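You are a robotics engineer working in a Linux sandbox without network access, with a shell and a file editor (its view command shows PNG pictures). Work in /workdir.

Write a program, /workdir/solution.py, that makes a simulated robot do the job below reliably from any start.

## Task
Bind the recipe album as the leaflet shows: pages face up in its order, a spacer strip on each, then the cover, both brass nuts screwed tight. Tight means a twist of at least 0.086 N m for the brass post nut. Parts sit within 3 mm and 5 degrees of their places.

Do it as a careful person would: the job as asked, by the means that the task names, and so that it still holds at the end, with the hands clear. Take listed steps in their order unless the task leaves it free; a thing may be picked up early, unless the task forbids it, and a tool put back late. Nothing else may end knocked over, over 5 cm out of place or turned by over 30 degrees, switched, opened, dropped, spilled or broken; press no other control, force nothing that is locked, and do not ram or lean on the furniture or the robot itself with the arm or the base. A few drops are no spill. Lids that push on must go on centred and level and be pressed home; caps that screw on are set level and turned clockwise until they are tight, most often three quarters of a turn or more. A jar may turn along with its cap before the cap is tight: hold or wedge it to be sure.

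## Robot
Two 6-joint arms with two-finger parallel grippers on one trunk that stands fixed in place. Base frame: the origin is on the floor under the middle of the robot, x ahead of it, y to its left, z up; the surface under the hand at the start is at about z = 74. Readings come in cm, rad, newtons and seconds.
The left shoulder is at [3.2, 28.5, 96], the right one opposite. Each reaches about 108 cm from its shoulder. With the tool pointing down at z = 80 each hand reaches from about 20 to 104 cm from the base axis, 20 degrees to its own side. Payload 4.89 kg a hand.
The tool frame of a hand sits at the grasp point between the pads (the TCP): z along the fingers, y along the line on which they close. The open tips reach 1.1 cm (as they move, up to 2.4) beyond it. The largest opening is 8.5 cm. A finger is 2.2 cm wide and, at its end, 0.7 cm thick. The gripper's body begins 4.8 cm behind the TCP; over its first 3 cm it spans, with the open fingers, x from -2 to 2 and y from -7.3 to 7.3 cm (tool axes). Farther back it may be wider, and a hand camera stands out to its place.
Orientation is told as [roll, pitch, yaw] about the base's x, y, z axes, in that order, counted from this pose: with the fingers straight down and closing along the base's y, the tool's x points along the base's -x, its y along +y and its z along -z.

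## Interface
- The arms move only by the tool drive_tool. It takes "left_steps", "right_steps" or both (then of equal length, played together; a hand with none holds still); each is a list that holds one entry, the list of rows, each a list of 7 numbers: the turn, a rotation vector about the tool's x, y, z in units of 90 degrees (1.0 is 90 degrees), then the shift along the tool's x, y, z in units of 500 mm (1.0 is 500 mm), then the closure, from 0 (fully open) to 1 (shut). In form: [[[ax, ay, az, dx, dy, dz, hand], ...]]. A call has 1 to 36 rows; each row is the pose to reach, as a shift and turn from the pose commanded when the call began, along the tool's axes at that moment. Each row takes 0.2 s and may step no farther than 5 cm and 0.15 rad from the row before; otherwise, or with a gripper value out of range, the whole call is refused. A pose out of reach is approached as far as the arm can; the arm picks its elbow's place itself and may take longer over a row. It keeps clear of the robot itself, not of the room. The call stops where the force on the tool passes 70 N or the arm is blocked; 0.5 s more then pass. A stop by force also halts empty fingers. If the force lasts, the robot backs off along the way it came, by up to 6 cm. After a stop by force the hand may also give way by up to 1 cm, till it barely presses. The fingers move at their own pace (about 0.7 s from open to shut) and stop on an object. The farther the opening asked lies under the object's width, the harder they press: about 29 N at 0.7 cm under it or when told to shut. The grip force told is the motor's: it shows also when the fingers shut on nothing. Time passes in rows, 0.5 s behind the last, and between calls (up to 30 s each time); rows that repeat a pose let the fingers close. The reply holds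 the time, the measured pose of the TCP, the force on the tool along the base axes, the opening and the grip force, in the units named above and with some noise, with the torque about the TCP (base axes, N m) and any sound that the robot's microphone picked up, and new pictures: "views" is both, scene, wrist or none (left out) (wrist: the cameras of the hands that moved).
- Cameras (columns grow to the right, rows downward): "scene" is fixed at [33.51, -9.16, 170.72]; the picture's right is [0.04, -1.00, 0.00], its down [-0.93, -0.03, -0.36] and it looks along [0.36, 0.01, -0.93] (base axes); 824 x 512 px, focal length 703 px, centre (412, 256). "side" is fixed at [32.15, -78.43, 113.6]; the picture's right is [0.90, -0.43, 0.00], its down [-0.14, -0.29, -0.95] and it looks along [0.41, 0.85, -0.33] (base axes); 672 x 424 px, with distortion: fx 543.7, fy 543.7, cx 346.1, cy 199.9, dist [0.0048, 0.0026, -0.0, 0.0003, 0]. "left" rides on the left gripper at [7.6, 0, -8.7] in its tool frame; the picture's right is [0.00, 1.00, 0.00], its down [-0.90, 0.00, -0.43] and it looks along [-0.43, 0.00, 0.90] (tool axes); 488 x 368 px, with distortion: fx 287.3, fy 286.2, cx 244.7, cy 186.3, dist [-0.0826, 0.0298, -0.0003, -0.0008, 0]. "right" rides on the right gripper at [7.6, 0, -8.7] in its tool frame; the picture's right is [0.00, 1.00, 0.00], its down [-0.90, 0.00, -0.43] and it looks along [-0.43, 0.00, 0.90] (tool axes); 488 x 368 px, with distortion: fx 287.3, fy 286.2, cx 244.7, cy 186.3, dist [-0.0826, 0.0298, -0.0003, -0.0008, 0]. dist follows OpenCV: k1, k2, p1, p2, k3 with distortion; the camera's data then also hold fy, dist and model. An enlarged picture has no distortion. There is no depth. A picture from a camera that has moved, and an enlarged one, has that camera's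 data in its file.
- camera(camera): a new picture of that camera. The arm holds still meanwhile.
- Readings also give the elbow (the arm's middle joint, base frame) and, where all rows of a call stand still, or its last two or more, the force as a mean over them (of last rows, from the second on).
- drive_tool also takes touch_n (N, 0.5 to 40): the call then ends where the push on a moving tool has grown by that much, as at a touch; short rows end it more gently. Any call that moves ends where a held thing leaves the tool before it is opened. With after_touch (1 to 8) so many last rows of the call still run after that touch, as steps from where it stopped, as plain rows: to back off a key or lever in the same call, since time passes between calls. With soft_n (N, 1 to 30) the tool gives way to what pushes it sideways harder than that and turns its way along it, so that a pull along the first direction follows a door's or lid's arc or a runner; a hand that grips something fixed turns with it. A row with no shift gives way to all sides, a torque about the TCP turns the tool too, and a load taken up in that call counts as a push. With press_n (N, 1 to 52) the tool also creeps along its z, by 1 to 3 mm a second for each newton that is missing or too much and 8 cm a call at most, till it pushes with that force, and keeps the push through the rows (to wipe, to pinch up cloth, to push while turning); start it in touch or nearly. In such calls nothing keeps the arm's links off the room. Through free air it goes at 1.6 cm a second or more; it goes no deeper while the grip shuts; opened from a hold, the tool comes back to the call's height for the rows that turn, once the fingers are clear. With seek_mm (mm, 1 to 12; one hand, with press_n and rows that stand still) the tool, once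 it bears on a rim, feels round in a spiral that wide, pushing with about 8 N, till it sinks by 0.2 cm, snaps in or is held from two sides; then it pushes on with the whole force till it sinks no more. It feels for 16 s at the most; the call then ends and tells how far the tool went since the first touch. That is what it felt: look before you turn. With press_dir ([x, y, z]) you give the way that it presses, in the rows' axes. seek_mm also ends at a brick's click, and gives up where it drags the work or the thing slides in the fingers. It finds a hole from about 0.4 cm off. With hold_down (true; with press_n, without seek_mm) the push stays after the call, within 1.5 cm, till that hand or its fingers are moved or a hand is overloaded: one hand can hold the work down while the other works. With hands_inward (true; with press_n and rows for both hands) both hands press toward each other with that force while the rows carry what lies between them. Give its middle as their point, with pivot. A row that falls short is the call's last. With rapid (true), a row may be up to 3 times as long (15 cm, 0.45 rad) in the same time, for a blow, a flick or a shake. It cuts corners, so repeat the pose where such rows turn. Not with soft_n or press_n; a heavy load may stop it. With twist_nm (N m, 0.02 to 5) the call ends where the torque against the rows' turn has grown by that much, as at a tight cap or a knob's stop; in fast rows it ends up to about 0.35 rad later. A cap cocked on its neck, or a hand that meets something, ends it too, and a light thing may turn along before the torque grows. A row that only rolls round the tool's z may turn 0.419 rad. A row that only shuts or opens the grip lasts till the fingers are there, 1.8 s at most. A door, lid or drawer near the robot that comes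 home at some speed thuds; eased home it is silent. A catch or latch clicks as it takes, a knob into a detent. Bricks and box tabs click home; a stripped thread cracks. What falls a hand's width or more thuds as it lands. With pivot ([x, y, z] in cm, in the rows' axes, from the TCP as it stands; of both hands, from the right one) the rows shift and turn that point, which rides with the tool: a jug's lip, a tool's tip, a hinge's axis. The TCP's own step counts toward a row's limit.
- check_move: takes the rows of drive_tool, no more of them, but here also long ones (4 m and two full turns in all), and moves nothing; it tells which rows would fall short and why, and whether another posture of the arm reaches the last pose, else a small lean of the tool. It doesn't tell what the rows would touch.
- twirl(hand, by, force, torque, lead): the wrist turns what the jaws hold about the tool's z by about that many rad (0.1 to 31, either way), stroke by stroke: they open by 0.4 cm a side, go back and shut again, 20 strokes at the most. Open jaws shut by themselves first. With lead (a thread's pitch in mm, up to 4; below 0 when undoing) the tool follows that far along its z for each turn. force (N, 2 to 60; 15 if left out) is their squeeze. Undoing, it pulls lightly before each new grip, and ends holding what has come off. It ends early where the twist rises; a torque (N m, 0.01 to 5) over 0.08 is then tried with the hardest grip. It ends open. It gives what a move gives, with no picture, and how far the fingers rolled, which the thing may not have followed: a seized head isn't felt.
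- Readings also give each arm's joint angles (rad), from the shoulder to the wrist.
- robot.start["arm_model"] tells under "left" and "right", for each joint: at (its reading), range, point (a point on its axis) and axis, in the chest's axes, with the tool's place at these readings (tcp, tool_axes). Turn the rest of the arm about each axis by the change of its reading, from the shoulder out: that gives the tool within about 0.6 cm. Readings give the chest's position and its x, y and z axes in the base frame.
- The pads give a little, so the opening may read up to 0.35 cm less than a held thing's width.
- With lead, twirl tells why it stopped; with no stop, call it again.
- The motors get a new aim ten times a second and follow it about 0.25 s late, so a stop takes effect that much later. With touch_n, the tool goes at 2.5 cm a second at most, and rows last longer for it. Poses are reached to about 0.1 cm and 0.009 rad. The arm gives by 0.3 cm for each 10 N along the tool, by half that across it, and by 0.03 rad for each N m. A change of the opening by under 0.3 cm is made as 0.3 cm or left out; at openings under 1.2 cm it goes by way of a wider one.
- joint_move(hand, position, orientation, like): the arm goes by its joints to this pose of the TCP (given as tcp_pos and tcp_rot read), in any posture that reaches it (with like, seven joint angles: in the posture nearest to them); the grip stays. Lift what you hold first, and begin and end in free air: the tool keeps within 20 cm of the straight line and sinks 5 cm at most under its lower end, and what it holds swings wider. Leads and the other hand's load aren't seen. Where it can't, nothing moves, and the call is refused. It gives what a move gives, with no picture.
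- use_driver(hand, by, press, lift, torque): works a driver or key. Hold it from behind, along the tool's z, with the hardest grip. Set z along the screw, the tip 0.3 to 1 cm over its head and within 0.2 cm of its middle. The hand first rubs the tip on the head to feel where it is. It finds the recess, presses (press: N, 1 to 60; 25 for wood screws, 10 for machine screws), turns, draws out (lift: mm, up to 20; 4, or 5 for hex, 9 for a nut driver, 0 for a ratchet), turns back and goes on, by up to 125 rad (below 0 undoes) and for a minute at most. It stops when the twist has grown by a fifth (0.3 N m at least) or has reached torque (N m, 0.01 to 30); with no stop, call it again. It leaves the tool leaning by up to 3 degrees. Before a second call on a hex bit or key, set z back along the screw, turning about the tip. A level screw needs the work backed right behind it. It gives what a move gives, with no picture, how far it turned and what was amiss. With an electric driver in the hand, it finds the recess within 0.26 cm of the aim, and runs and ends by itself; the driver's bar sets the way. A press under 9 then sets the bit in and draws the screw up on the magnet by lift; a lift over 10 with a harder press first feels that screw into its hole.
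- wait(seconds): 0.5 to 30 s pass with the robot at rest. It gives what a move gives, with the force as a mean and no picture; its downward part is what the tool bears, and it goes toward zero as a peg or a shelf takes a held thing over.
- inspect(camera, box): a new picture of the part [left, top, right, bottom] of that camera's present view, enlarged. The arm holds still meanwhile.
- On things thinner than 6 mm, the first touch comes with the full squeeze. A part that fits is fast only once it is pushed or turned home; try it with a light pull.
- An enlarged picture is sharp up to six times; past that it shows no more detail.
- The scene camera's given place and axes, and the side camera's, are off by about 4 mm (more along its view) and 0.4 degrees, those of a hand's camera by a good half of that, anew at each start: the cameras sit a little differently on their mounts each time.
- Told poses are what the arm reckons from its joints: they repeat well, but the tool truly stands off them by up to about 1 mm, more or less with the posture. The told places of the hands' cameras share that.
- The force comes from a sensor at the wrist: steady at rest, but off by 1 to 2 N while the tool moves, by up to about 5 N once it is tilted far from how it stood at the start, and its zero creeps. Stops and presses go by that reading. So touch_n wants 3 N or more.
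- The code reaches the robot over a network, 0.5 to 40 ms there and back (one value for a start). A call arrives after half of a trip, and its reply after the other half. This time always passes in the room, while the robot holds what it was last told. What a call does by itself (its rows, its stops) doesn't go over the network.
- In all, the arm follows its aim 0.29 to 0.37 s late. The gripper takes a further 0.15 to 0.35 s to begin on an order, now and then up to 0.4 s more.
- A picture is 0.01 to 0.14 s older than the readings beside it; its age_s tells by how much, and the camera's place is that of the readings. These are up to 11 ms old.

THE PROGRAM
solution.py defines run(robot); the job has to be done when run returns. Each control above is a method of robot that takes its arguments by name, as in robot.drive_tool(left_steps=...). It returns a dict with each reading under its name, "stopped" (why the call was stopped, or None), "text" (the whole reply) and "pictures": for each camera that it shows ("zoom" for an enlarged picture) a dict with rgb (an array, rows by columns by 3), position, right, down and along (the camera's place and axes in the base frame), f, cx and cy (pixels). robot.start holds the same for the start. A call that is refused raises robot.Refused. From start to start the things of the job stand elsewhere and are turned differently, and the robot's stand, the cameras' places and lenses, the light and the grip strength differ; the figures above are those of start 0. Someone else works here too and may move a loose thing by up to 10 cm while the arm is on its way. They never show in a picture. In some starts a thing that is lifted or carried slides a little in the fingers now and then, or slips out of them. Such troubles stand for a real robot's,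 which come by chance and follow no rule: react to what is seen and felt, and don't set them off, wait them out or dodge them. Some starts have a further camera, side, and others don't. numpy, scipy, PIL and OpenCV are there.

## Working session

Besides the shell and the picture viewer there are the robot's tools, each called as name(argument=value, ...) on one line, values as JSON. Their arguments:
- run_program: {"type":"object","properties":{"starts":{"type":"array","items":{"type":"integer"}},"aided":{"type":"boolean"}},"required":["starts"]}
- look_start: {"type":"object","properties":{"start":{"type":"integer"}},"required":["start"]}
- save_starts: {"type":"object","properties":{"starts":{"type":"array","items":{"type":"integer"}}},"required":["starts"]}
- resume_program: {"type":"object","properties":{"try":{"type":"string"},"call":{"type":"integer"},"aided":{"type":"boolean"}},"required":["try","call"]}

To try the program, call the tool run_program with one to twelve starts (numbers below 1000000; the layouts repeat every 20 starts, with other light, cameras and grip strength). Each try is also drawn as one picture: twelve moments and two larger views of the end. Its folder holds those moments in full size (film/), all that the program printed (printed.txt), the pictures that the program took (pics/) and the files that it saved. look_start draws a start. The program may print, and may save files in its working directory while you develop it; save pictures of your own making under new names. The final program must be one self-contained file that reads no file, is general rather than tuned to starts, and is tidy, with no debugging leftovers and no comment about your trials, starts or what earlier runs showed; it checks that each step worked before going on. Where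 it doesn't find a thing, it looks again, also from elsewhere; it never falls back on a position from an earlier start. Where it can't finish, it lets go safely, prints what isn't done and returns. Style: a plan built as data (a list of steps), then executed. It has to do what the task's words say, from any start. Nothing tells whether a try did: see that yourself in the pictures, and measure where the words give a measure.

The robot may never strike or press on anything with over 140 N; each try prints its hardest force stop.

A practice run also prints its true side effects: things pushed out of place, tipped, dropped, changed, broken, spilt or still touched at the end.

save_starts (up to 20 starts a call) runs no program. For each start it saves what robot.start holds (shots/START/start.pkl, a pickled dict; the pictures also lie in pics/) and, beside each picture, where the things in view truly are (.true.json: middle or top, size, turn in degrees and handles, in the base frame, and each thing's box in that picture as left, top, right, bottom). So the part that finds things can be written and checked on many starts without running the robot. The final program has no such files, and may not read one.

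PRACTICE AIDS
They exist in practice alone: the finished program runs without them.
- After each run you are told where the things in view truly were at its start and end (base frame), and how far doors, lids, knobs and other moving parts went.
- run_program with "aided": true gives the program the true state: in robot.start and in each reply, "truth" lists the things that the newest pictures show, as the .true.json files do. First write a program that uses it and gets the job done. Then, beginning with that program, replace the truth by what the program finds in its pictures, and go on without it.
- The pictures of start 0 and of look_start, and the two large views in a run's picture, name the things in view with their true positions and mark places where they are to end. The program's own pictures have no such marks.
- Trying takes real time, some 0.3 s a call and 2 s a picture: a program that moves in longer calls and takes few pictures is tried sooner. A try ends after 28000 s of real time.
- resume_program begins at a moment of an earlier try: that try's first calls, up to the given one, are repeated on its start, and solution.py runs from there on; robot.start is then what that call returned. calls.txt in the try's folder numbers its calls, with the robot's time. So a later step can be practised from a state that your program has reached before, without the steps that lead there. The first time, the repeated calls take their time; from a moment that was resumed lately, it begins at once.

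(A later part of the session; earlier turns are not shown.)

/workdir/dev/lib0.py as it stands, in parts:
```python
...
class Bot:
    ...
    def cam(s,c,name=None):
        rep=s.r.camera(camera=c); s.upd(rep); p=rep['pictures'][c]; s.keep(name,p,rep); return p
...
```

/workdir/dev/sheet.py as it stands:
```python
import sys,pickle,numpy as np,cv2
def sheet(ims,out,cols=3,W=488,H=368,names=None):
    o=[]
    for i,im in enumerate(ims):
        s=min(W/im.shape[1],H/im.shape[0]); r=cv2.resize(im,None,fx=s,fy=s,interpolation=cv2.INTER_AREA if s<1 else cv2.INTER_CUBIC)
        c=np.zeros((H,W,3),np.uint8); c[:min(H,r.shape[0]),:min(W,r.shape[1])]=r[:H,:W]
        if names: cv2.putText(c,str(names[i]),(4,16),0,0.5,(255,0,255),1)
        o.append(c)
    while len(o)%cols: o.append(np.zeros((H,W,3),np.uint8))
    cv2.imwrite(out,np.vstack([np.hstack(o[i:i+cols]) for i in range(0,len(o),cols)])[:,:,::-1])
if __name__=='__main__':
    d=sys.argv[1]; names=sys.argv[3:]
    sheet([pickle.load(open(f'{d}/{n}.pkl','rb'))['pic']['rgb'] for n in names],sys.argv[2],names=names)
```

View /workdir/dev/a1.png

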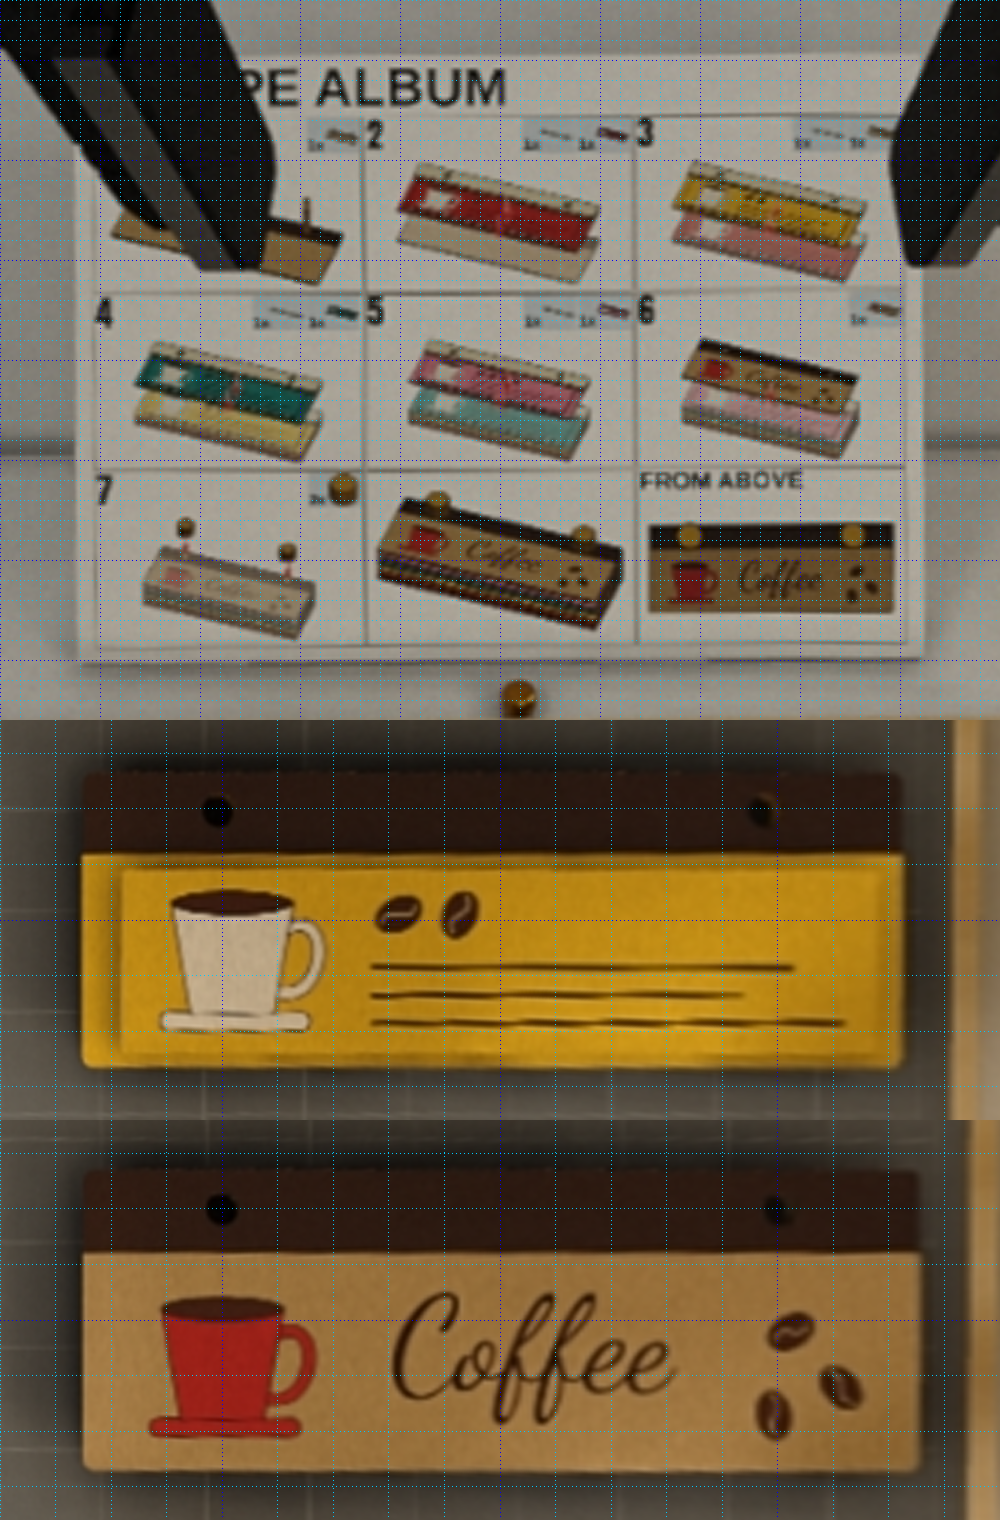

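```bash
cd /workdir; df -h . | tail -1; mkdir -p src; cat > src/a_head.py <<'E'
"""Bind the recipe album: pages in the leaflet's order, a strip on each, the cover, two nuts.

Lengths are in cm, angles in rad, poses are 4 x 4 matrices in the base frame.
A sheet's frame lies in the middle of its top face: x across it toward the spine, y along it.
The album's frame is that of its back cover. A nut's z points out of its closed top.
"""
import itertools
from collections import namedtuple

import cv2
import numpy as np
from scipy.optimize import least_squares
from scipy.spatial.transform import Rotation

# ---------------------------------------------------------------- the kit

TABLE_Z = 74.0                  # rough; the hands feel for the true heights
BOARD_HALF = (15.0, 33.0)
BOARD_THICK = 1.1
RISER = 0.8                     # loose sheets lie this high over the board
ALBUM_RISE = 1.44               # top of the back cover over the board
CRADLE_HALF = (3.5, 8.3)
HALF_LENGTH = 7.5
RELIEF = 0.3                    # raised print on a page, as thick as a strip
POSTS = np.array([[2.0, -5.0, 3.06], [2.0, 5.0, 3.06]])     # their tips
SHOULDER = 2.18                 # under this height a post is thicker
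NUT_RADIUS, NUT_HALF = 0.8, 0.55
NUT_LEAD_IN = 0.35              # a nut slips this far onto its post before the thread takes
PITCH = 0.08
TIGHT_NM = 0.16                 # well over the 0.086 N m that count as tight
LEAFLET_LEAN = np.radians(60)
LEAFLET_SIZE = (30.0, 42.0)
LEAFLET_PAGES = [(22.3, 0.0), (22.5, -13.5), (13.6, 13.5), (13.7, 0.0)]    # steps 2 to 5

# Tones against the board's grey: log red/green, log blue/green, log green; then their spreads.
COLOURS = {
    "red": ((1.15, -0.12, -0.65), (0.28, 0.18, 0.6)),
    "yellow": ((0.23, -1.35, 0.45), (0.16, 0.38, 0.6)),
    "teal": ((-1.0, -0.04, 0.28), (0.33, 0.16, 0.6)),
    "pink": ((0.41, 0.09, 0.33), (0.14, 0.10, 0.5)),
    "kraft": ((0.2, -0.35, 0.38), (0.10, 0.12, 0.45)),
    "cream": ((0.05, -0.11, 0.88), (0.08, 0.09, 0.32)),
    "brown": ((0.39, -0.2, -0.74), (0.16, 0.16, 0.45)),
}
PAGE_COLOURS = ("pink", "red", "teal", "yellow")


def patch(colour, x0, x1, y0, y1, margin):
    """Pattern of a rectangle that has a colour which its surroundings lack."""
    around = [(x0 - margin, x0, y0, y1), (x1, x1 + margin, y0, y1),
              (x0, x1, y0 - margin, y0), (x0, x1, y1, y1 + margin)]
    return [(colour, 1.0, (x0, x1, y0, y1))] + [(colour, -0.25, box) for box in around]


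def sheet_pattern(colour, cup=0.0):
    """Pattern of a page or cover; cup weighs the red cup that marks the title cover."""
    body = [(c, 0.7 * w, box) for c, w, box in patch(colour, -2.7, 1.2, -7.5, 7.5, 0.8)]
    return body + [("brown", 0.3, (1.2, 2.7, -7.5, 7.5)), ("red", cup, (-1.8, 0.2, 4.2, 5.8))]


# face: the span across the sheet that has its colour; holes: how far off its middle they lie.
Kind = namedtuple("Kind", "name colour width thick face holes pattern least_score")
KINDS = {c: Kind(c + " page", c, 5.4, 0.2, (-2.7, 1.2), 2.0, sheet_pattern(c), 0.3)
         for c in PAGE_COLOURS}
KINDS["cover"] = Kind("title cover", "kraft", 5.4, 0.24, (-2.7, 1.2), 2.0,
                      sheet_pattern("kraft", cup=0.5), 0.6)
KINDS["strip"] = Kind("spacer strip", "cream", 1.4, 0.3, (-0.7, 0.7), 0.0,
                      patch("cream", -0.7, 0.7, -7.5, 7.5, 0.7), 0.35)
ALBUM_PATTERN = [("kraft", 0.5, (-2.7, 1.2, -8.2, 8.2)), ("brown", 0.4, (1.2, 2.7, -7.5, 7.5)),
                 ("kraft", 0.1, (1.2, 3.2, 7.6, 8.2)), ("kraft", 0.1, (1.2, 3.2, -8.2, -7.6)),
                 ("red", -0.5, (-1.8, 0.2, 4.2, 5.8))]
BOARD_PATTERN = patch("dark", -14.3, 14.3, -32.3, 32.3, 2.0)
LEAFLET_PATTERN = (patch("dark", 2.4, 6.85, -19.65, -7.5, 1.0)
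                   + [("dark", 0.5, (3.0, 6.5, -5.0, 5.0))]
                   + [("dark", 0.1, (x - 1, x + 1, y - 4, y + 4)) for x, y in LEAFLET_PAGES]
                   + [("dark", -0.3, (9.0, 26.0, y - 1, y + 1)) for y in (-6.75, 6.75)])
NUT_PATTERN = ([("brass", 1.0, (-0.55, 0.55, -0.55, 0.55))]
               + [("brass", -0.5, box) for _, _, box in patch("brass", -1.2, 1.2, -1.2, 1.2, 0.6)[1:]])


class Trouble(Exception):
    """A step did not work out as it should."""


# ---------------------------------------------------------------- geometry

UP = np.array([0.0, 0.0, 1.0])
FINGERS_DOWN = np.diag([-1.0, 1.0, -1.0])


def frame(position=(0, 0, 0), rotation=np.eye(3)):
    pose = np.eye(4)
    pose[:3, :3], pose[:3, 3] = rotation, position
    return pose


def turned(position, yaw=0.0, pitch=0.0, roll=0.0):
    return frame(position, Rotation.from_euler("xyz", [roll, pitch, yaw]).as_matrix())


def tool_pose(position, yaw=0.0, pitch=0.0, roll=0.0):
    return turned(position, yaw, pitch, roll) @ frame(rotation=FINGERS_DOWN)


def tool_angles(pose):
    """Yaw, pitch and roll as tool_pose takes them."""
    return Rotation.from_matrix(pose[:3, :3] @ FINGERS_DOWN).as_euler("xyz")[::-1]


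def nudge(vector):
    return frame(vector[:3], Rotation.from_rotvec(vector[3:]).as_matrix())


def inverse(pose):
    return np.linalg.inv(pose)


def carried(pose, points):
    return np.asarray(points, float) @ pose[:3, :3].T + pose[:3, 3]


def raised(pose, by):
    return frame(UP * by) @ pose


def at_height(pose, z):
    return raised(pose, z - pose[2, 3])


def yaw_of(pose):
    return np.arctan2(-pose[0, 1], pose[1, 1])


def wrapped(angle):
    return (angle + np.pi) % (2 * np.pi) - np.pi


def unit(vectors):
    return vectors / np.linalg.norm(vectors, axis=-1, keepdims=True)


def gap(one, other):
    """Distance and angle between two poses."""
    step = inverse(one) @ other
    return np.linalg.norm(step[:3, 3]), Rotation.from_matrix(step[:3, :3]).magnitude()


def along_axis(position, axis):
    """A pose whose z is the given axis."""
    return turned(position, np.arctan2(axis[1], axis[0]), np.arccos(np.clip(axis[2], -1, 1)))


def rings(profile, count=48):
    """Points on a body of revolution, given as (radius, height) pairs."""
    angles = np.linspace(0, 2 * np.pi, count, endpoint=False)
    return np.array([(r * np.cos(a), r * np.sin(a), z) for r, z in profile for a in angles])


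NUT_BODY = rings([(0.76, -0.55), (0.8, -0.51), (0.8, 0.49), (0.74, 0.55)])
POST_BODY = rings([(0.14, 0.0), (0.245, -0.22), (0.245, -0.7)])


E
cat > src/b_vision.py <<'E'
# ---------------------------------------------------------------- seeing


class Camera:
    """What is learnt about one camera: how it sits on its mount and how it shows grey."""

    def __init__(self, robot, name):
        self.robot, self.name = robot, name
        self.mount = np.eye(4)
        self.grey = np.array([0.0, 0.0, 4.5])

    def look(self):
        return View(self.robot.camera(camera=self.name)["pictures"][self.name], self)

    def enlarge(self, view, point, radius):
        """An enlarged picture round a point; view is a whole picture from the same place."""
        size = np.array(view.rgb.shape[1::-1])
        half = size * np.clip(radius * view.scale(point) / size[1], 1 / 12, 0.5)
        middle = np.clip(view.pixels(point), half, size - half)
        box = [int(round(v)) for v in (*(middle - half), *(middle + half))]
        return View(self.robot.inspect(camera=self.name, box=box)["pictures"]["zoom"], self)

    def balance(self, view, board):
        """Take the grey from the free lanes of the board."""
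        lanes = [(x, y, 0) for x in np.arange(-12, 13) for y in np.arange(-14, 15)
                 if x > 5 or abs(y) > 9]
        tones = view.tones(view.colours(carried(board, lanes)))
        tones = tones[tones[:, 2] > -1.0]
        if len(tones) < 20:
            raise Trouble("the board is not in view")
        self.grey = self.grey + np.median(tones, axis=0)


class View:
    """One picture and the way in which it maps the room."""

    def __init__(self, picture, camera):
        self.camera = camera
        self.rgb = np.asarray(picture["rgb"], np.float32)
        axes = np.column_stack([picture[key] for key in ("right", "down", "along")])
        self.told = frame(picture["position"], axes)
        self.focal = np.array([picture["f"], picture.get("fy", picture["f"])])
        self.centre = np.array([picture["cx"], picture["cy"]])
        self.distortion = picture.get("dist", np.zeros(5))

    @property
    def pose(self):
        return self.told @ self.camera.mount

    @property
    def eye(self):
        return self.pose[:3, 3]

    def scale(self, point):
        """Pixels for each cm at a point."""
        return self.focal[0] / carried(inverse(self.pose), point)[2]

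    def pixels(self, points):
        seen = carried(inverse(self.pose), points)
        depth = np.maximum(seen[..., 2], 0.1)
        x, y = seen[..., 0] / depth, seen[..., 1] / depth
        k1, k2, p1, p2, k3 = self.distortion
        r = np.minimum(x * x + y * y, 1.5)
        bulge = 1 + r * (k1 + r * (k2 + r * k3))
        bent = [x * bulge + 2 * p1 * x * y + p2 * (r + 2 * x * x),
                y * bulge + 2 * p2 * x * y + p1 * (r + 2 * y * y)]
        return np.stack(bent, axis=-1) * self.focal + self.centre

    def ray(self, pixel):
        """The line of sight through a pixel of an enlarged picture."""
        return self.pose[:3, :3] @ unit(np.append((pixel - self.centre) / self.focal, 1))

    def onto(self, plane, points):
        """Where the lines of sight through points meet a frame's xy plane, in that frame."""
        eye, points = carried(inverse(plane), self.eye), carried(inverse(plane), points)
        return eye + (points - eye) * eye[2] / (eye[2] - points[..., 2:])

    def sample(self, pixels):
        """Colours at pixels; black outside the picture."""
        grid = np.clip(pixels, -9, 9999).astype(np.float32).reshape(len(pixels), -1, 2)
        return cv2.remap(self.rgb, grid, None, cv2.INTER_LINEAR).reshape(*pixels.shape[:-1], 3)

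    def colours(self, points):
        return self.sample(self.pixels(points))

    def tones(self, colours):
        red, green, blue = np.moveaxis(np.log(colours + 10.0), -1, 0)
        return np.stack([red - green, blue - green, green], axis=-1) - self.camera.grey


def yellowness(tones):
    """Near 0 for grey, red and brown, 0.25 for wood, 0.5 for brass."""
    red, blue = np.exp(tones[..., 0]), np.exp(tones[..., 1])
    return (np.minimum(red, 1) - blue) / np.maximum(red, 1)


def likeness(tones, colour):
    """How well tones fit a named colour, from 0 to 1."""
    if colour == "dark":
        return np.clip((np.percentile(tones[..., 2], 75) - tones[..., 2] - 0.15) / 0.35, 0, 1)
    if colour == "brass":
        return np.clip((yellowness(tones) - 0.27) / 0.15, 0, 1)
    middle, spread = COLOURS[colour]
    return np.exp(-0.5 * np.sum(((tones - middle) / spread) ** 2, axis=-1))


def find_pattern(view, pattern, window, half, yaws, cell, count=1):
    """The best places for a pattern in the window's xy plane, as (score, pose) pairs."""
    xs, ys = (np.arange(-h, h + cell / 2, cell) for h in half)
    grid = np.stack(np.meshgrid(xs, ys, [0.0], indexing="ij"), axis=-1)[:, :, 0]
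    tones = view.tones(view.colours(carried(window, grid)))
    pattern = [entry for entry in pattern if entry[1]]
    maps = {colour: likeness(tones, colour).astype(np.float32) for colour, _, _ in pattern}
    corner = np.abs([box for _, _, box in pattern]).max(axis=0)
    steps = int(np.hypot(corner[:2].max(), corner[2:].max()) / cell) + 1
    dx, dy = np.mgrid[-steps:steps + 1, -steps:steps + 1].astype(np.float32) * cell

    def inside(values, low, high):
        return np.clip(np.minimum(values - low, high - values) / cell + 0.5, 0, 1)

    best, best_yaw = np.full(grid.shape[:2], -9.0), np.zeros(grid.shape[:2])
    for yaw in yaws:
        x, y = dx * np.cos(yaw) + dy * np.sin(yaw), dy * np.cos(yaw) - dx * np.sin(yaw)
        kernels = dict.fromkeys(maps, 0.0)
        for colour, weight, (x0, x1, y0, y1) in pattern:
            box = inside(x, x0, x1) * inside(y, y0, y1)
            kernels[colour] = kernels[colour] + weight * box / box.sum()
        score = sum(cv2.filter2D(maps[c], -1, kernels[c], borderType=cv2.BORDER_REPLICATE)
                    for c in maps)
        best_yaw[score > best] = yaw
        best = np.maximum(best, score)

    found = []
    for _ in range(count):
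        peak = np.unravel_index(np.argmax(best), best.shape)
        place = turned(grid[peak], best_yaw[peak])
        found.append((best[peak], window @ place))
        off = np.abs(carried(inverse(place), grid))
        best[(off[..., 0] < corner[:2].max()) & (off[..., 1] < corner[2:].max())] = -9
    return found


def sheet_outline(kind, pose, eye):
    """Points round a sheet's coloured face and their outward directions, in its frame."""
    low, high = kind.face
    sides = [((x, y, 0), (way, 0, 0)) for x, way in ((low, -1), (high, 1))
             for y in np.linspace(-6.7, 6.7, 12)]
    ends = [((x, way * HALF_LENGTH, 0), (0, way, 0)) for way in (-1, 1)
            for x in np.linspace(low + 0.45, high - 0.45, 4)]
    points, outward = np.array(sides + ends, float).transpose(1, 0, 2)
    flank_shows = np.sum((carried(inverse(pose), eye) - points) * outward, axis=1) > 0
    printed = (outward[:, 0] > 0) & (high < kind.width / 2)
    points[flank_shows & ~printed, 2] = -kind.thick / 2
    return points, outward


def sheet_edges(view, kind, pose, points, outward, span):
    """Look across each outline point for the edge: its offset, and whether there is one."""
    offsets = np.linspace(-span, span, 81 if span > 0.3 else 21)
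    lengthwise = np.linspace(-0.2, 0.2, 5)[:, None] * np.cross(UP, outward)[:, None, None]
    probes = points[:, None, None] + offsets[:, None, None] * outward[:, None, None] + lengthwise
    colours = view.colours(carried(pose, probes))
    in_picture = colours.any(axis=(2, 3))
    colours = colours.mean(axis=2)
    own = np.minimum(2 * likeness(view.tones(colours), kind.colour), 1)
    between = (offsets[1:] + offsets[:-1]) / 2
    if span > 0.3:
        width = int(0.25 / (offsets[1] - offsets[0]))
        kernel = np.concatenate([np.arange(1, width + 1), -np.arange(width, 0, -1)])[None]
        drop = cv2.filter2D(own, -1, 2 * kernel / np.abs(kernel).sum(),
                            borderType=cv2.BORDER_REPLICATE)[:, 1:]
        best = np.argmax(drop - 0.15 * np.abs(between) / span, axis=1)
        rows = np.arange(len(points))
        beyond = in_picture[rows, np.minimum(best + width, len(between))]
        return between[best], (drop[rows, best] > 0.3) & beyond
    contrast = colours[:, :3].mean(axis=1) - colours[:, -3:].mean(axis=1)
    fall = np.maximum(np.einsum("psc,pc->ps", -np.diff(colours, axis=1), contrast), 1e-6) ** 3
    clear = (own[:, :3].mean(axis=1) - own[:, -3:].mean(axis=1) > 0.25) & in_picture[:, -1]
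    return fall @ between / fall.sum(axis=1), clear


def fit_sheet(view, kind, guess, slack):
    """Fit a sheet's pose to its edges; slack is how far each of its six freedoms may be off.

    Returns None where too little of the outline is seen.
    """
    change = np.zeros(6)
    for span in (1.2, 0.5, 0.2, 0.16):
        pose = guess @ nudge(change)
        points, outward = sheet_outline(kind, pose, view.eye)
        offsets, clear = sheet_edges(view, kind, pose, points, outward, span)
        edges = carried(pose, points + offsets[:, None] * outward)

        def misses(trial):
            return np.sum((view.onto(guess @ nudge(trial) @ frame(), edges) - points
                           - sunk(trial)) * outward, axis=1)

        def sunk(trial):
            sight = points - carried(inverse(guess @ nudge(trial)), view.eye)
            return -sight * points[:, 2:] / sight[:, 2:]

        def cost(trial):
            miss = misses(trial)[clear] / (span / 10)
            return np.append(miss / (1 + (miss / 2) ** 2) ** 0.4, trial / slack)

        change = least_squares(cost, change, x_scale=slack).x
    good = clear & (np.abs(misses(change)) < 0.07)
    if good.mean() < 0.5 or good[outward[:, 1] != 0].sum() < 3:
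        return None
    return guess @ nudge(change)


def brass_blob(view, point, radius):
    """Outline pixels of the brass spot of about that radius which lies nearest to a point."""
    size = radius * view.scale(point)
    mask = yellowness(view.tones(cv2.GaussianBlur(view.rgb, (0, 0), 1.5))) > 0.38
    disc = cv2.getStructuringElement(cv2.MORPH_ELLIPSE, (int(size / 4) | 1,) * 2)
    mask = cv2.morphologyEx(mask.astype(np.uint8), cv2.MORPH_CLOSE, disc)
    mask = cv2.morphologyEx(mask, cv2.MORPH_OPEN, disc)
    hulls = [cv2.convexHull(c) for c in
             cv2.findContours(mask, cv2.RETR_EXTERNAL, cv2.CHAIN_APPROX_SIMPLE)[0]]
    hulls = [h[:, 0].astype(float) for h in hulls
             if 0.45 < cv2.contourArea(h) / (np.pi * size ** 2) < 2.0]
    return min(hulls, key=lambda h: np.linalg.norm(h.mean(axis=0) - view.pixels(point)),
               default=None)


def silhouette(view, body, count=40):
    """Evenly spaced pixels round a convex body, with their outward directions."""
    hull = cv2.convexHull(view.pixels(body).astype(np.float32))[:, 0]
    loop = np.vstack([hull, hull[:1]])
    run = np.append(0, np.cumsum(np.linalg.norm(np.diff(loop, axis=0), axis=1)))
    marks = (np.arange(count) + 0.5) * run[-1] / count
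    pixels = np.column_stack([np.interp(marks, run, loop[:, i]) for i in (0, 1)])
    tangents = unit(np.diff(loop, axis=0)[np.searchsorted(run, marks) - 1])
    outward = tangents[:, ::-1] * (1, -1)
    return pixels, outward * np.sign(np.sum(outward * (pixels - hull.mean(axis=0))))


def brass_edges(view, pixels, outward, span):
    """Where the brass ends near these silhouette pixels: edge pixels and their directions."""
    offsets = np.arange(-int(span) - 2, int(span) + 3.0)
    lengthwise = np.arange(-2, 3)[:, None] * (outward[:, ::-1] * (1, -1))[:, None, None]
    probes = pixels[:, None, None] + offsets[:, None, None] * outward[:, None, None] + lengthwise
    yellow = yellowness(view.tones(view.sample(probes).mean(axis=2)))
    fall = cv2.GaussianBlur(yellow[:, :-4] - yellow[:, 4:], (5, 1), 1.0)
    clear = fall.max(axis=1) > 0.06
    edges = pixels + offsets[2:-2][fall.argmax(axis=1), None] * outward
    return edges[clear], outward[clear]


def overhang(view, body, edges, outward):
    """How far a body's silhouette stands out over the edges that were seen, in cm."""
    reach = (view.pixels(body) @ outward.T).max(axis=0) - np.sum(edges * outward, axis=1)
    return reach / view.scale(body[0])


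def soften(misses):
    """Residuals for least squares in which outliers count little."""
    return misses / (1 + (misses / 2) ** 2) ** 0.4


def post_edges(view, tip):
    """The edges round the top of the post whose tip is expected near this point."""
    body, scale = POST_BODY + tip, view.scale(tip)
    pixels, outward = silhouette(view, body)
    upward = unit(view.pixels(tip) - view.pixels(tip - UP))
    free = outward @ upward > -0.2
    yellow = yellowness(view.tones(cv2.GaussianBlur(view.rgb, (0, 0), 0.03 * scale)))
    yellow = np.clip(yellow, 0.2, 0.5).astype(np.float32)
    shifts = np.mgrid[-30:31, -30:31].reshape(2, -1).T * 0.025 * scale

    def level(offset):
        probes = shifts[:, None] + (pixels + offset * scale * outward)[free]
        return cv2.remap(yellow, probes.astype(np.float32), None, cv2.INTER_LINEAR,
                         borderMode=cv2.BORDER_REPLICATE).mean(axis=1)

    score = level(-0.06) - level(0.06)
    if score.max() < 0.06:
        raise Trouble("a post is not where it should be")
    return brass_edges(view, pixels[free] + shifts[score.argmax()], outward[free], 0.06 * scale)


def fit_nut(views, guess, slack):
    """Fit a nut's pose to its silhouettes; None where they don't fit a nut."""
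    change = np.zeros(6)
    for span in (0.3, 0.15, 0.08):
        body = carried(guess @ nudge(change), NUT_BODY)
        edges = [brass_edges(v, *silhouette(v, body), span * v.scale(body[0])) for v in views]

        def misses(trial):
            moved = carried(guess @ nudge(trial), NUT_BODY)
            return np.concatenate([overhang(v, moved, *e) for v, e in zip(views, edges)])

        change = least_squares(lambda t: np.append(soften(misses(t) / (span / 6)), t / slack),
                               change, x_scale=slack).x
    if np.sum(np.abs(misses(change)) < 0.05) < 20 * len(views):
        return None
    return guess @ nudge(change)


def shows_hole(view, nut):
    """Whether the face of a nut that its z points out of has the threaded hole."""
    middle, rim = (view.tones(view.colours(carried(nut, rings([(r, NUT_HALF) for r in radii]))))
                   for radii in ((0.06, 0.12, 0.18), (0.4, 0.5, 0.6)))
    return np.abs(middle - np.median(rim, axis=0))[:, 2].mean() > 0.15


def locate_nut(views, near):
    """The pose of a nut from enlarged pictures taken from two sides; None if there is none."""
    blobs = [brass_blob(view, near, NUT_RADIUS) for view in views]
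    if any(blob is None for blob in blobs):
        return None
    rays = [v.ray((b.min(axis=0) + b.max(axis=0)) / 2) for v, b in zip(views, blobs)]
    across = [np.eye(3) - np.outer(ray, ray) for ray in rays]
    centre = np.linalg.solve(sum(across), sum(a @ v.eye for a, v in zip(across, views)))
    ways = rings([(1, 0)], 24)[:, :2]

    def mismatch(pose):
        body = carried(pose, NUT_BODY)
        return sum(np.std(overhang(v, body, b[(b @ ways.T).argmax(axis=0)], ways))
                   for v, b in zip(views, blobs))

    axes = rings([(np.sin(tilt), np.cos(tilt)) for tilt in np.radians(range(0, 91, 15))], 24)
    guess = min((along_axis(centre, axis) for axis in axes), key=mismatch)
    nut = fit_nut(views, guess, np.array([0.5, 0.5, 0.5, 0.5, 0.5, 0.01]))
    if nut is None:
        return None
    over = turned((0, 0, 0), roll=np.pi)
    view, face = max(itertools.product(views, (nut, nut @ over)),
                     key=lambda pair: unit(pair[0].eye - centre) @ pair[1][:3, 2])
    return face @ over if shows_hole(view, face) else face


E
cat > dev/common.py <<'E'
import sys,pickle,json,time; sys.path.insert(0,'dev')
exec(open('src/a_head.py').read()+open('src/b_vision.py').read())
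from sheet import sheet
np.set_printoptions(precision=2,suppress=True,linewidth=160)
def truth(s):
    th={}
    for c in ['scene','left','right','side']:
        for x in json.load(open(f'shots/{s%20}/pics/000_{c}.true.json'))['things']: th[(x['name'],tuple(x['centre']))]=x
    return list(th.values())
def get(T,n): return [t for t in T if n in t['name']]
def L(s,n,r='007'): return pickle.load(open(f'runs/{r}_start{s}/{n}.pkl','rb'))
E
cat > dev/t1.py <<'E'
exec(open('dev/common.py').read())
for s in [0,2,5,15,18,19,13,14,6,9]:
    T=truth(s); cam=Camera(None,'scene')
    try: p=L(s,'scene')['pic']
    except: p=pickle.load(open(f'shots/{s}/start.pkl','rb'))['pictures']['scene']
    v=View(p,cam); t0=time.time()
    sc,B=find_pattern(v,BOARD_PATTERN,frame((65,0,75.1)),(40,65),np.radians(np.arange(-30,31,2)),0.5)[0]
    cam.balance(v,B)
    print('==',s,'board %.2f'%sc,B[:2,3]-get(T,'board')[0]['centre'][:2],np.degrees(yaw_of(B)),cam.grey,time.time()-t0)
    sc,A=find_pattern(v,ALBUM_PATTERN,raised(B,1.44),(18,36),np.radians(np.arange(-20,21,2)),0.2)[0]
    print(' album %.2f'%sc,A[:2,3]-get(T,'back')[0]['centre'][:2],np.degrees(yaw_of(A)).round())
    for k,n in [('red','red'),('yellow','yellow'),('teal','teal'),('pink','pink'),('cover','title'),('strip','spacer')]:
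        t0=time.time()
        r=find_pattern(v,KINDS[k].pattern,raised(B,1.1),(27,45),np.radians(np.arange(-180 if k!='strip' else 0,180,6)),0.3,6 if k=='strip' else 2)
        print('  ',k,[('%.2f'%sc,'%.1f'%min(np.linalg.norm(P[:2,3]-t['centre'][:2]) for t in get(T,n)),int(np.degrees(yaw_of(P)).round())) for sc,P in r],'%.1fs'%(time.time()-t0))
    r=find_pattern(v,NUT_PATTERN,raised(B,0.3),(27,45),[0],0.15,6)
    print('   nut',[('%.2f'%sc,'%.1f'%min(np.linalg.norm(P[:2,3]-t['centre'][:2]) for t in get(T,'nut')),tuple((P[:2,3]-B[:2,3]).round().tolist())) for sc,P in r])
E
python3 dev/t1.py
```

```text
/dev/vda        252G  1.7G   80G   3% /
== 0 board 0.66 [-0.5  0. ] -0.0 [-0.06  0.01  4.65] 0.12722110748291016
 album 0.84 [-0.5  0.4] -0.0
   red [('0.66', '0.6', 0), ('0.24', '46.5', 0)] 0.4s
   yellow [('0.61', '0.9', 0), ('0.22', '46.9', 0)] 0.4s
   teal [('0.48', '0.4', 0), ('0.22', '13.1', -180)] 0.4s
   pink [('0.66', '0.5', 0), ('0.22', '3.4', -180)] 0.4s
   cover [('1.08', '0.6', 0), ('0.63', '41.9', 0)] 0.6s
   strip [('0.60', '0.4', 0), ('0.59', '0.4', 0), ('0.53', '0.5', 0), ('0.47', '0.5', 0), ('0.30', '34.3', 36), ('0.30', '36.6', 60)] 0.1s
   nut [('0.96', '0.5', (9.0, 1.0)), ('0.93', '0.4', (7.0, -10.0)), ('0.81', '14.5', (23.0, -4.0)), ('0.81', '21.2', (25.0, 15.0)), ('0.69', '16.3', (24.0, -12.0)), ('0.59', '17.6', (25.0, 10.0))]
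== 2 board 0.56 [-0.5  0.5] -0.0 [ 0.04 -0.01  4.59] 0.10611796379089355
 album 0.81 [-0.3  0.5] -0.0
   red [('0.69', '0.4', 0), ('0.26', '46.5', 0)] 0.4s
   yellow [('0.65', '0.5', 0), ('0.24', '9.3', 0)] 0.4s
   teal [('0.58', '0.7', 0), ('0.23', '47.7', -180)] 0.4s
   pink [('0.63', '0.6', 0), ('0.23', '45.8', -180)] 0.4s
   cover [('1.05', '0.6', 0), ('0.61', '42.8', 0)] 0.6s
   strip [('0.53', '0.7', 0), ('0.51', '0.7', 0), ('0.46', '0.9', 0), ('0.45', '0.9', 0), ('0.28', '37.5', 156), ('0.25', '33.8', 12)] 0.1s
   nut [('0.98', '0.5', (9.0, 11.0)), ('0.86', '0.5', (18.0, 11.0)), ('0.62', '13.3', (24.0, 22.0)), ('0.46', '27.0', (8.0, -17.0)), ('0.39', '8.5', (23.0, 4.0)), ('0.38', '27.2', (10.0, -17.0))]
== 5 board 0.70 [0.5 0. ] -0.0 [-0.01  0.    4.44] 0.10122227668762207
 album 0.81 [0.3 0. ] -0.0
   red [('0.63', '0.4', 0), ('0.24', '46.6', 0)] 0.4s
   yellow [('0.61', '0.4', 0), ('0.23', '8.6', 0)] 0.4s
   teal [('0.58', '0.6', 0), ('0.22', '48.1', -180)] 0.4s
   pink [('0.58', '0.5', 0), ('0.22', '46.1', -180)] 0.4s
   cover [('1.02', '0.4', 0), ('0.59', '44.1', 0)] 0.6s
   strip [('0.71', '0.5', 0), ('0.70', '0.5', 0), ('0.66', '0.5', 0), ('0.64', '0.5', 0), ('0.39', '33.5', 168), ('0.35', '43.3', 126)] 0.1s
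   nut [('0.89', '0.6', (13.0, -8.0)), ('0.84', '0.1', (16.0, -1.0)), ('0.66', '13.4', (27.0, 7.0)), ('0.66', '12.4', (24.0, -11.0)), ('0.52', '16.5', (24.0, -19.0)), ('0.39', '9.5', (8.0, -17.0))]
== 15 board 0.54 [-0.5  1. ] -0.0 [-0.   -0.04  4.63] 0.10113382339477539
 album 0.77 [-0.5  0.8] -0.0
   red [('0.63', '0.9', 0), ('0.22', '45.9', 0)] 0.4s
   yellow [('0.59', '1.3', 0), ('0.22', '4.2', -162)] 0.4s
   teal [('0.63', '0.9', 0), ('0.22', '7.6', 0)] 0.4s
   pink [('0.63', '0.9', 0), ('0.21', '7.6', -6)] 0.4s
   cover [('0.96', '1.4', 0), ('0.62', '44.6', 0)] 0.6s
   strip [('0.75', '1.1', 0), ('0.75', '1.1', 0), ('0.73', '1.3', 0), ('0.69', '1.3', 0), ('0.37', '34.1', 162), ('0.30', '34.2', 18)] 0.1s
   nut [('0.94', '0.8', (7.0, 1.0)), ('0.93', '1.2', (16.0, 12.0)), ('0.74', '26.3', (24.0, -20.0)), ('0.67', '33.1', (23.0, -28.0)), ('0.58', '17.3', (27.0, -3.0)), ('0.54', '20.4', (26.0, -7.0))]
== 18 board 0.62 [-0.5  0. ] -0.0 [-0.05  0.05  4.55] 0.10366630554199219
 album 0.85 [-0.5 -0.2] 2.0
   red [('0.63', '0.6', 0), ('0.23', '47.1', 0)] 0.4s
   yellow [('0.60', '0.3', 0), ('0.21', '9.6', 0)] 0.4s
   teal [('0.63', '0.6', 0), ('0.20', '48.1', -180)] 0.4s
   pink [('0.66', '0.5', 0), ('0.22', '4.4', -156)] 0.4s
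   cover [('1.07', '0.4', 0), ('0.60', '43.7', 0)] 0.6s
   strip [('0.57', '0.2', 0), ('0.55', '0.2', 0), ('0.55', '0.4', 0), ('0.51', '0.4', 0), ('0.31', '27.2', 168), ('0.31', '34.0', 174)] 0.1s
   nut [('0.99', '0.9', (18.0, 17.0)), ('0.93', '0.5', (15.0, -6.0)), ('0.74', '9.4', (24.0, -10.0)), ('0.63', '15.4', (24.0, -19.0)), ('0.61', '11.8', (26.0, 8.0)), ('0.48', '15.9', (4.0, 5.0))]
== 19 board 0.56 [-0.5  0. ] -0.0 [ 0.08 -0.1   4.63] 0.10280466079711914
 album 0.78 [-0.5 -0.2] -0.0
   red [('0.66', '0.6', 0), ('0.24', '47.4', 0)] 0.4s
   yellow [('0.65', '0.7', 0), ('0.23', '46.9', 0)] 0.4s
   teal [('0.65', '0.7', 0), ('0.23', '13.1', -180)] 0.4s
   pink [('0.66', '0.5', 0), ('0.23', '4.3', -156)] 0.4s
   cover [('1.02', '0.8', 0), ('0.57', '42.0', 0)] 0.6s
   strip [('0.62', '0.9', 0), ('0.59', '0.9', 0), ('0.59', '0.9', 0), ('0.56', '0.9', 0), ('0.30', '33.0', 156), ('0.27', '34.2', 54)] 0.1s
   nut [('0.98', '0.7', (8.0, -9.0)), ('0.84', '0.7', (19.0, 19.0)), ('0.65', '11.9', (25.0, 9.0)), ('0.53', '13.8', (23.0, -9.0)), ('0.43', '7.6', (8.0, -17.0)), ('0.41', '16.1', (24.0, 4.0))]
== 13 board 0.52 [ 0. -1.] -0.0 [ 0.03 -0.08  4.63] 0.0995337963104248
 album 0.75 [-0. -1.] -0.0
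   red [('0.62', '1.2', 0), ('0.20', '47.6', 0)] 0.4s
   yellow [('0.58', '1.1', 0), ('0.21', '3.8', -162)] 0.4s
   teal [('0.46', '1.2', 0), ('0.18', '49.0', -180)] 0.4s
   pink [('0.55', '1.2', 0), ('0.18', '47.0', -180)] 0.4s
   cover [('0.87', '1.1', 0), ('0.55', '43.0', 0)] 0.6s
   strip [('0.76', '1.1', 0), ('0.68', '1.0', 0), ('0.51', '1.0', 0), ('0.37', '12.9', 90), ('0.36', '16.2', 114), ('0.34', '25.8', 156)] 0.1s
   nut [('0.98', '1.1', (-2.0, 10.0)), ('0.95', '1.1', (12.0, -11.0)), ('0.55', '12.1', (23.0, -5.0)), ('0.46', '14.9', (22.0, 0.0)), ('0.46', '26.0', (24.0, 13.0)), ('0.45', '11.7', (23.0, -14.0))]
== 14 board 0.49 [0. 0.] -0.0 [ 0.   -0.1   4.77] 0.10267758369445801
 album 0.76 [ 0.2 -0.4] 2.0
   red [('0.61', '0.3', 0), ('0.23', '47.2', 0)] 0.4s
   yellow [('0.57', '0.6', 0), ('0.22', '8.8', 0)] 0.4s
   teal [('0.60', '0.2', 0), ('0.21', '8.6', 0)] 0.4s
   pink [('0.60', '0.2', 0), ('0.21', '3.9', -156)] 0.4s
   cover [('0.90', '0.6', 0), ('0.57', '27.2', 0)] 0.6s
   strip [('0.64', '0.8', 0), ('0.59', '0.3', 0), ('0.58', '0.8', 0), ('0.49', '0.3', 0), ('0.27', '22.2', 156), ('0.27', '17.1', 54)] 0.1s
   nut [('0.98', '0.5', (8.0, -2.0)), ('0.98', '0.4', (4.0, 11.0)), ('0.90', '23.1', (26.0, 18.0)), ('0.82', '15.9', (23.0, -0.0)), ('0.79', '17.2', (23.0, -9.0)), ('0.73', '21.1', (25.0, 13.0))]
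== 6 board 0.55 [-0.5 -1.5] -0.0 [ 0.03 -0.04  4.7 ] 0.10040593147277832
 album 0.82 [-0.7 -1.3] -0.0
   red [('0.63', '1.8', 0), ('0.24', '48.3', 0)] 0.4s
   yellow [('0.61', '1.4', 0), ('0.22', '9.7', 0)] 0.4s
   teal [('0.63', '1.7', 0), ('0.21', '49.2', -180)] 0.4s
   pink [('0.65', '1.9', 0), ('0.21', '47.5', -180)] 0.4s
   cover [('0.99', '1.5', 0), ('0.58', '42.4', 0)] 0.6s
   strip [('0.78', '1.3', 0), ('0.77', '1.4', 0), ('0.77', '1.4', 0), ('0.75', '1.3', 0), ('0.36', '39.2', 156), ('0.36', '37.5', 150)] 0.1s
   nut [('0.97', '1.4', (6.0, 2.0)), ('0.94', '1.3', (12.0, -6.0)), ('0.78', '17.5', (25.0, 7.0)), ('0.68', '12.2', (23.0, -11.0)), ('0.53', '13.6', (24.0, 2.0)), ('0.52', '18.4', (24.0, -20.0))]
== 9 board 0.48 [0.5 1. ] -0.0 [ 0.05 -0.06  4.39] 0.10338306427001953
 album 0.81 [0.9 0.6] -0.0
   red [('0.63', '1.1', 0), ('0.22', '45.7', -180)] 0.4s
   yellow [('0.59', '1.2', 0), ('0.23', '4.9', -180)] 0.4s
   teal [('0.65', '1.0', 0), ('0.23', '7.6', -6)] 0.4s
   pink [('0.56', '0.9', 0), ('0.23', '7.6', -6)] 0.4s
   cover [('0.69', '0.8', 0), ('0.58', '45.2', 0)] 0.6s
   strip [('0.82', '1.0', 0), ('0.81', '1.0', 0), ('0.72', '0.9', 0), ('0.72', '1.1', 0), ('0.41', '39.4', 36), ('0.40', '36.9', 168)] 0.1s
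   nut [('0.98', '1.4', (14.0, 10.0)), ('0.95', '1.2', (-0.0, 10.0)), ('0.60', '13.9', (27.0, 9.0)), ('0.54', '22.2', (25.0, -9.0)), ('0.43', '29.8', (24.0, -18.0)), ('0.43', '26.5', (11.0, -17.0))]
```

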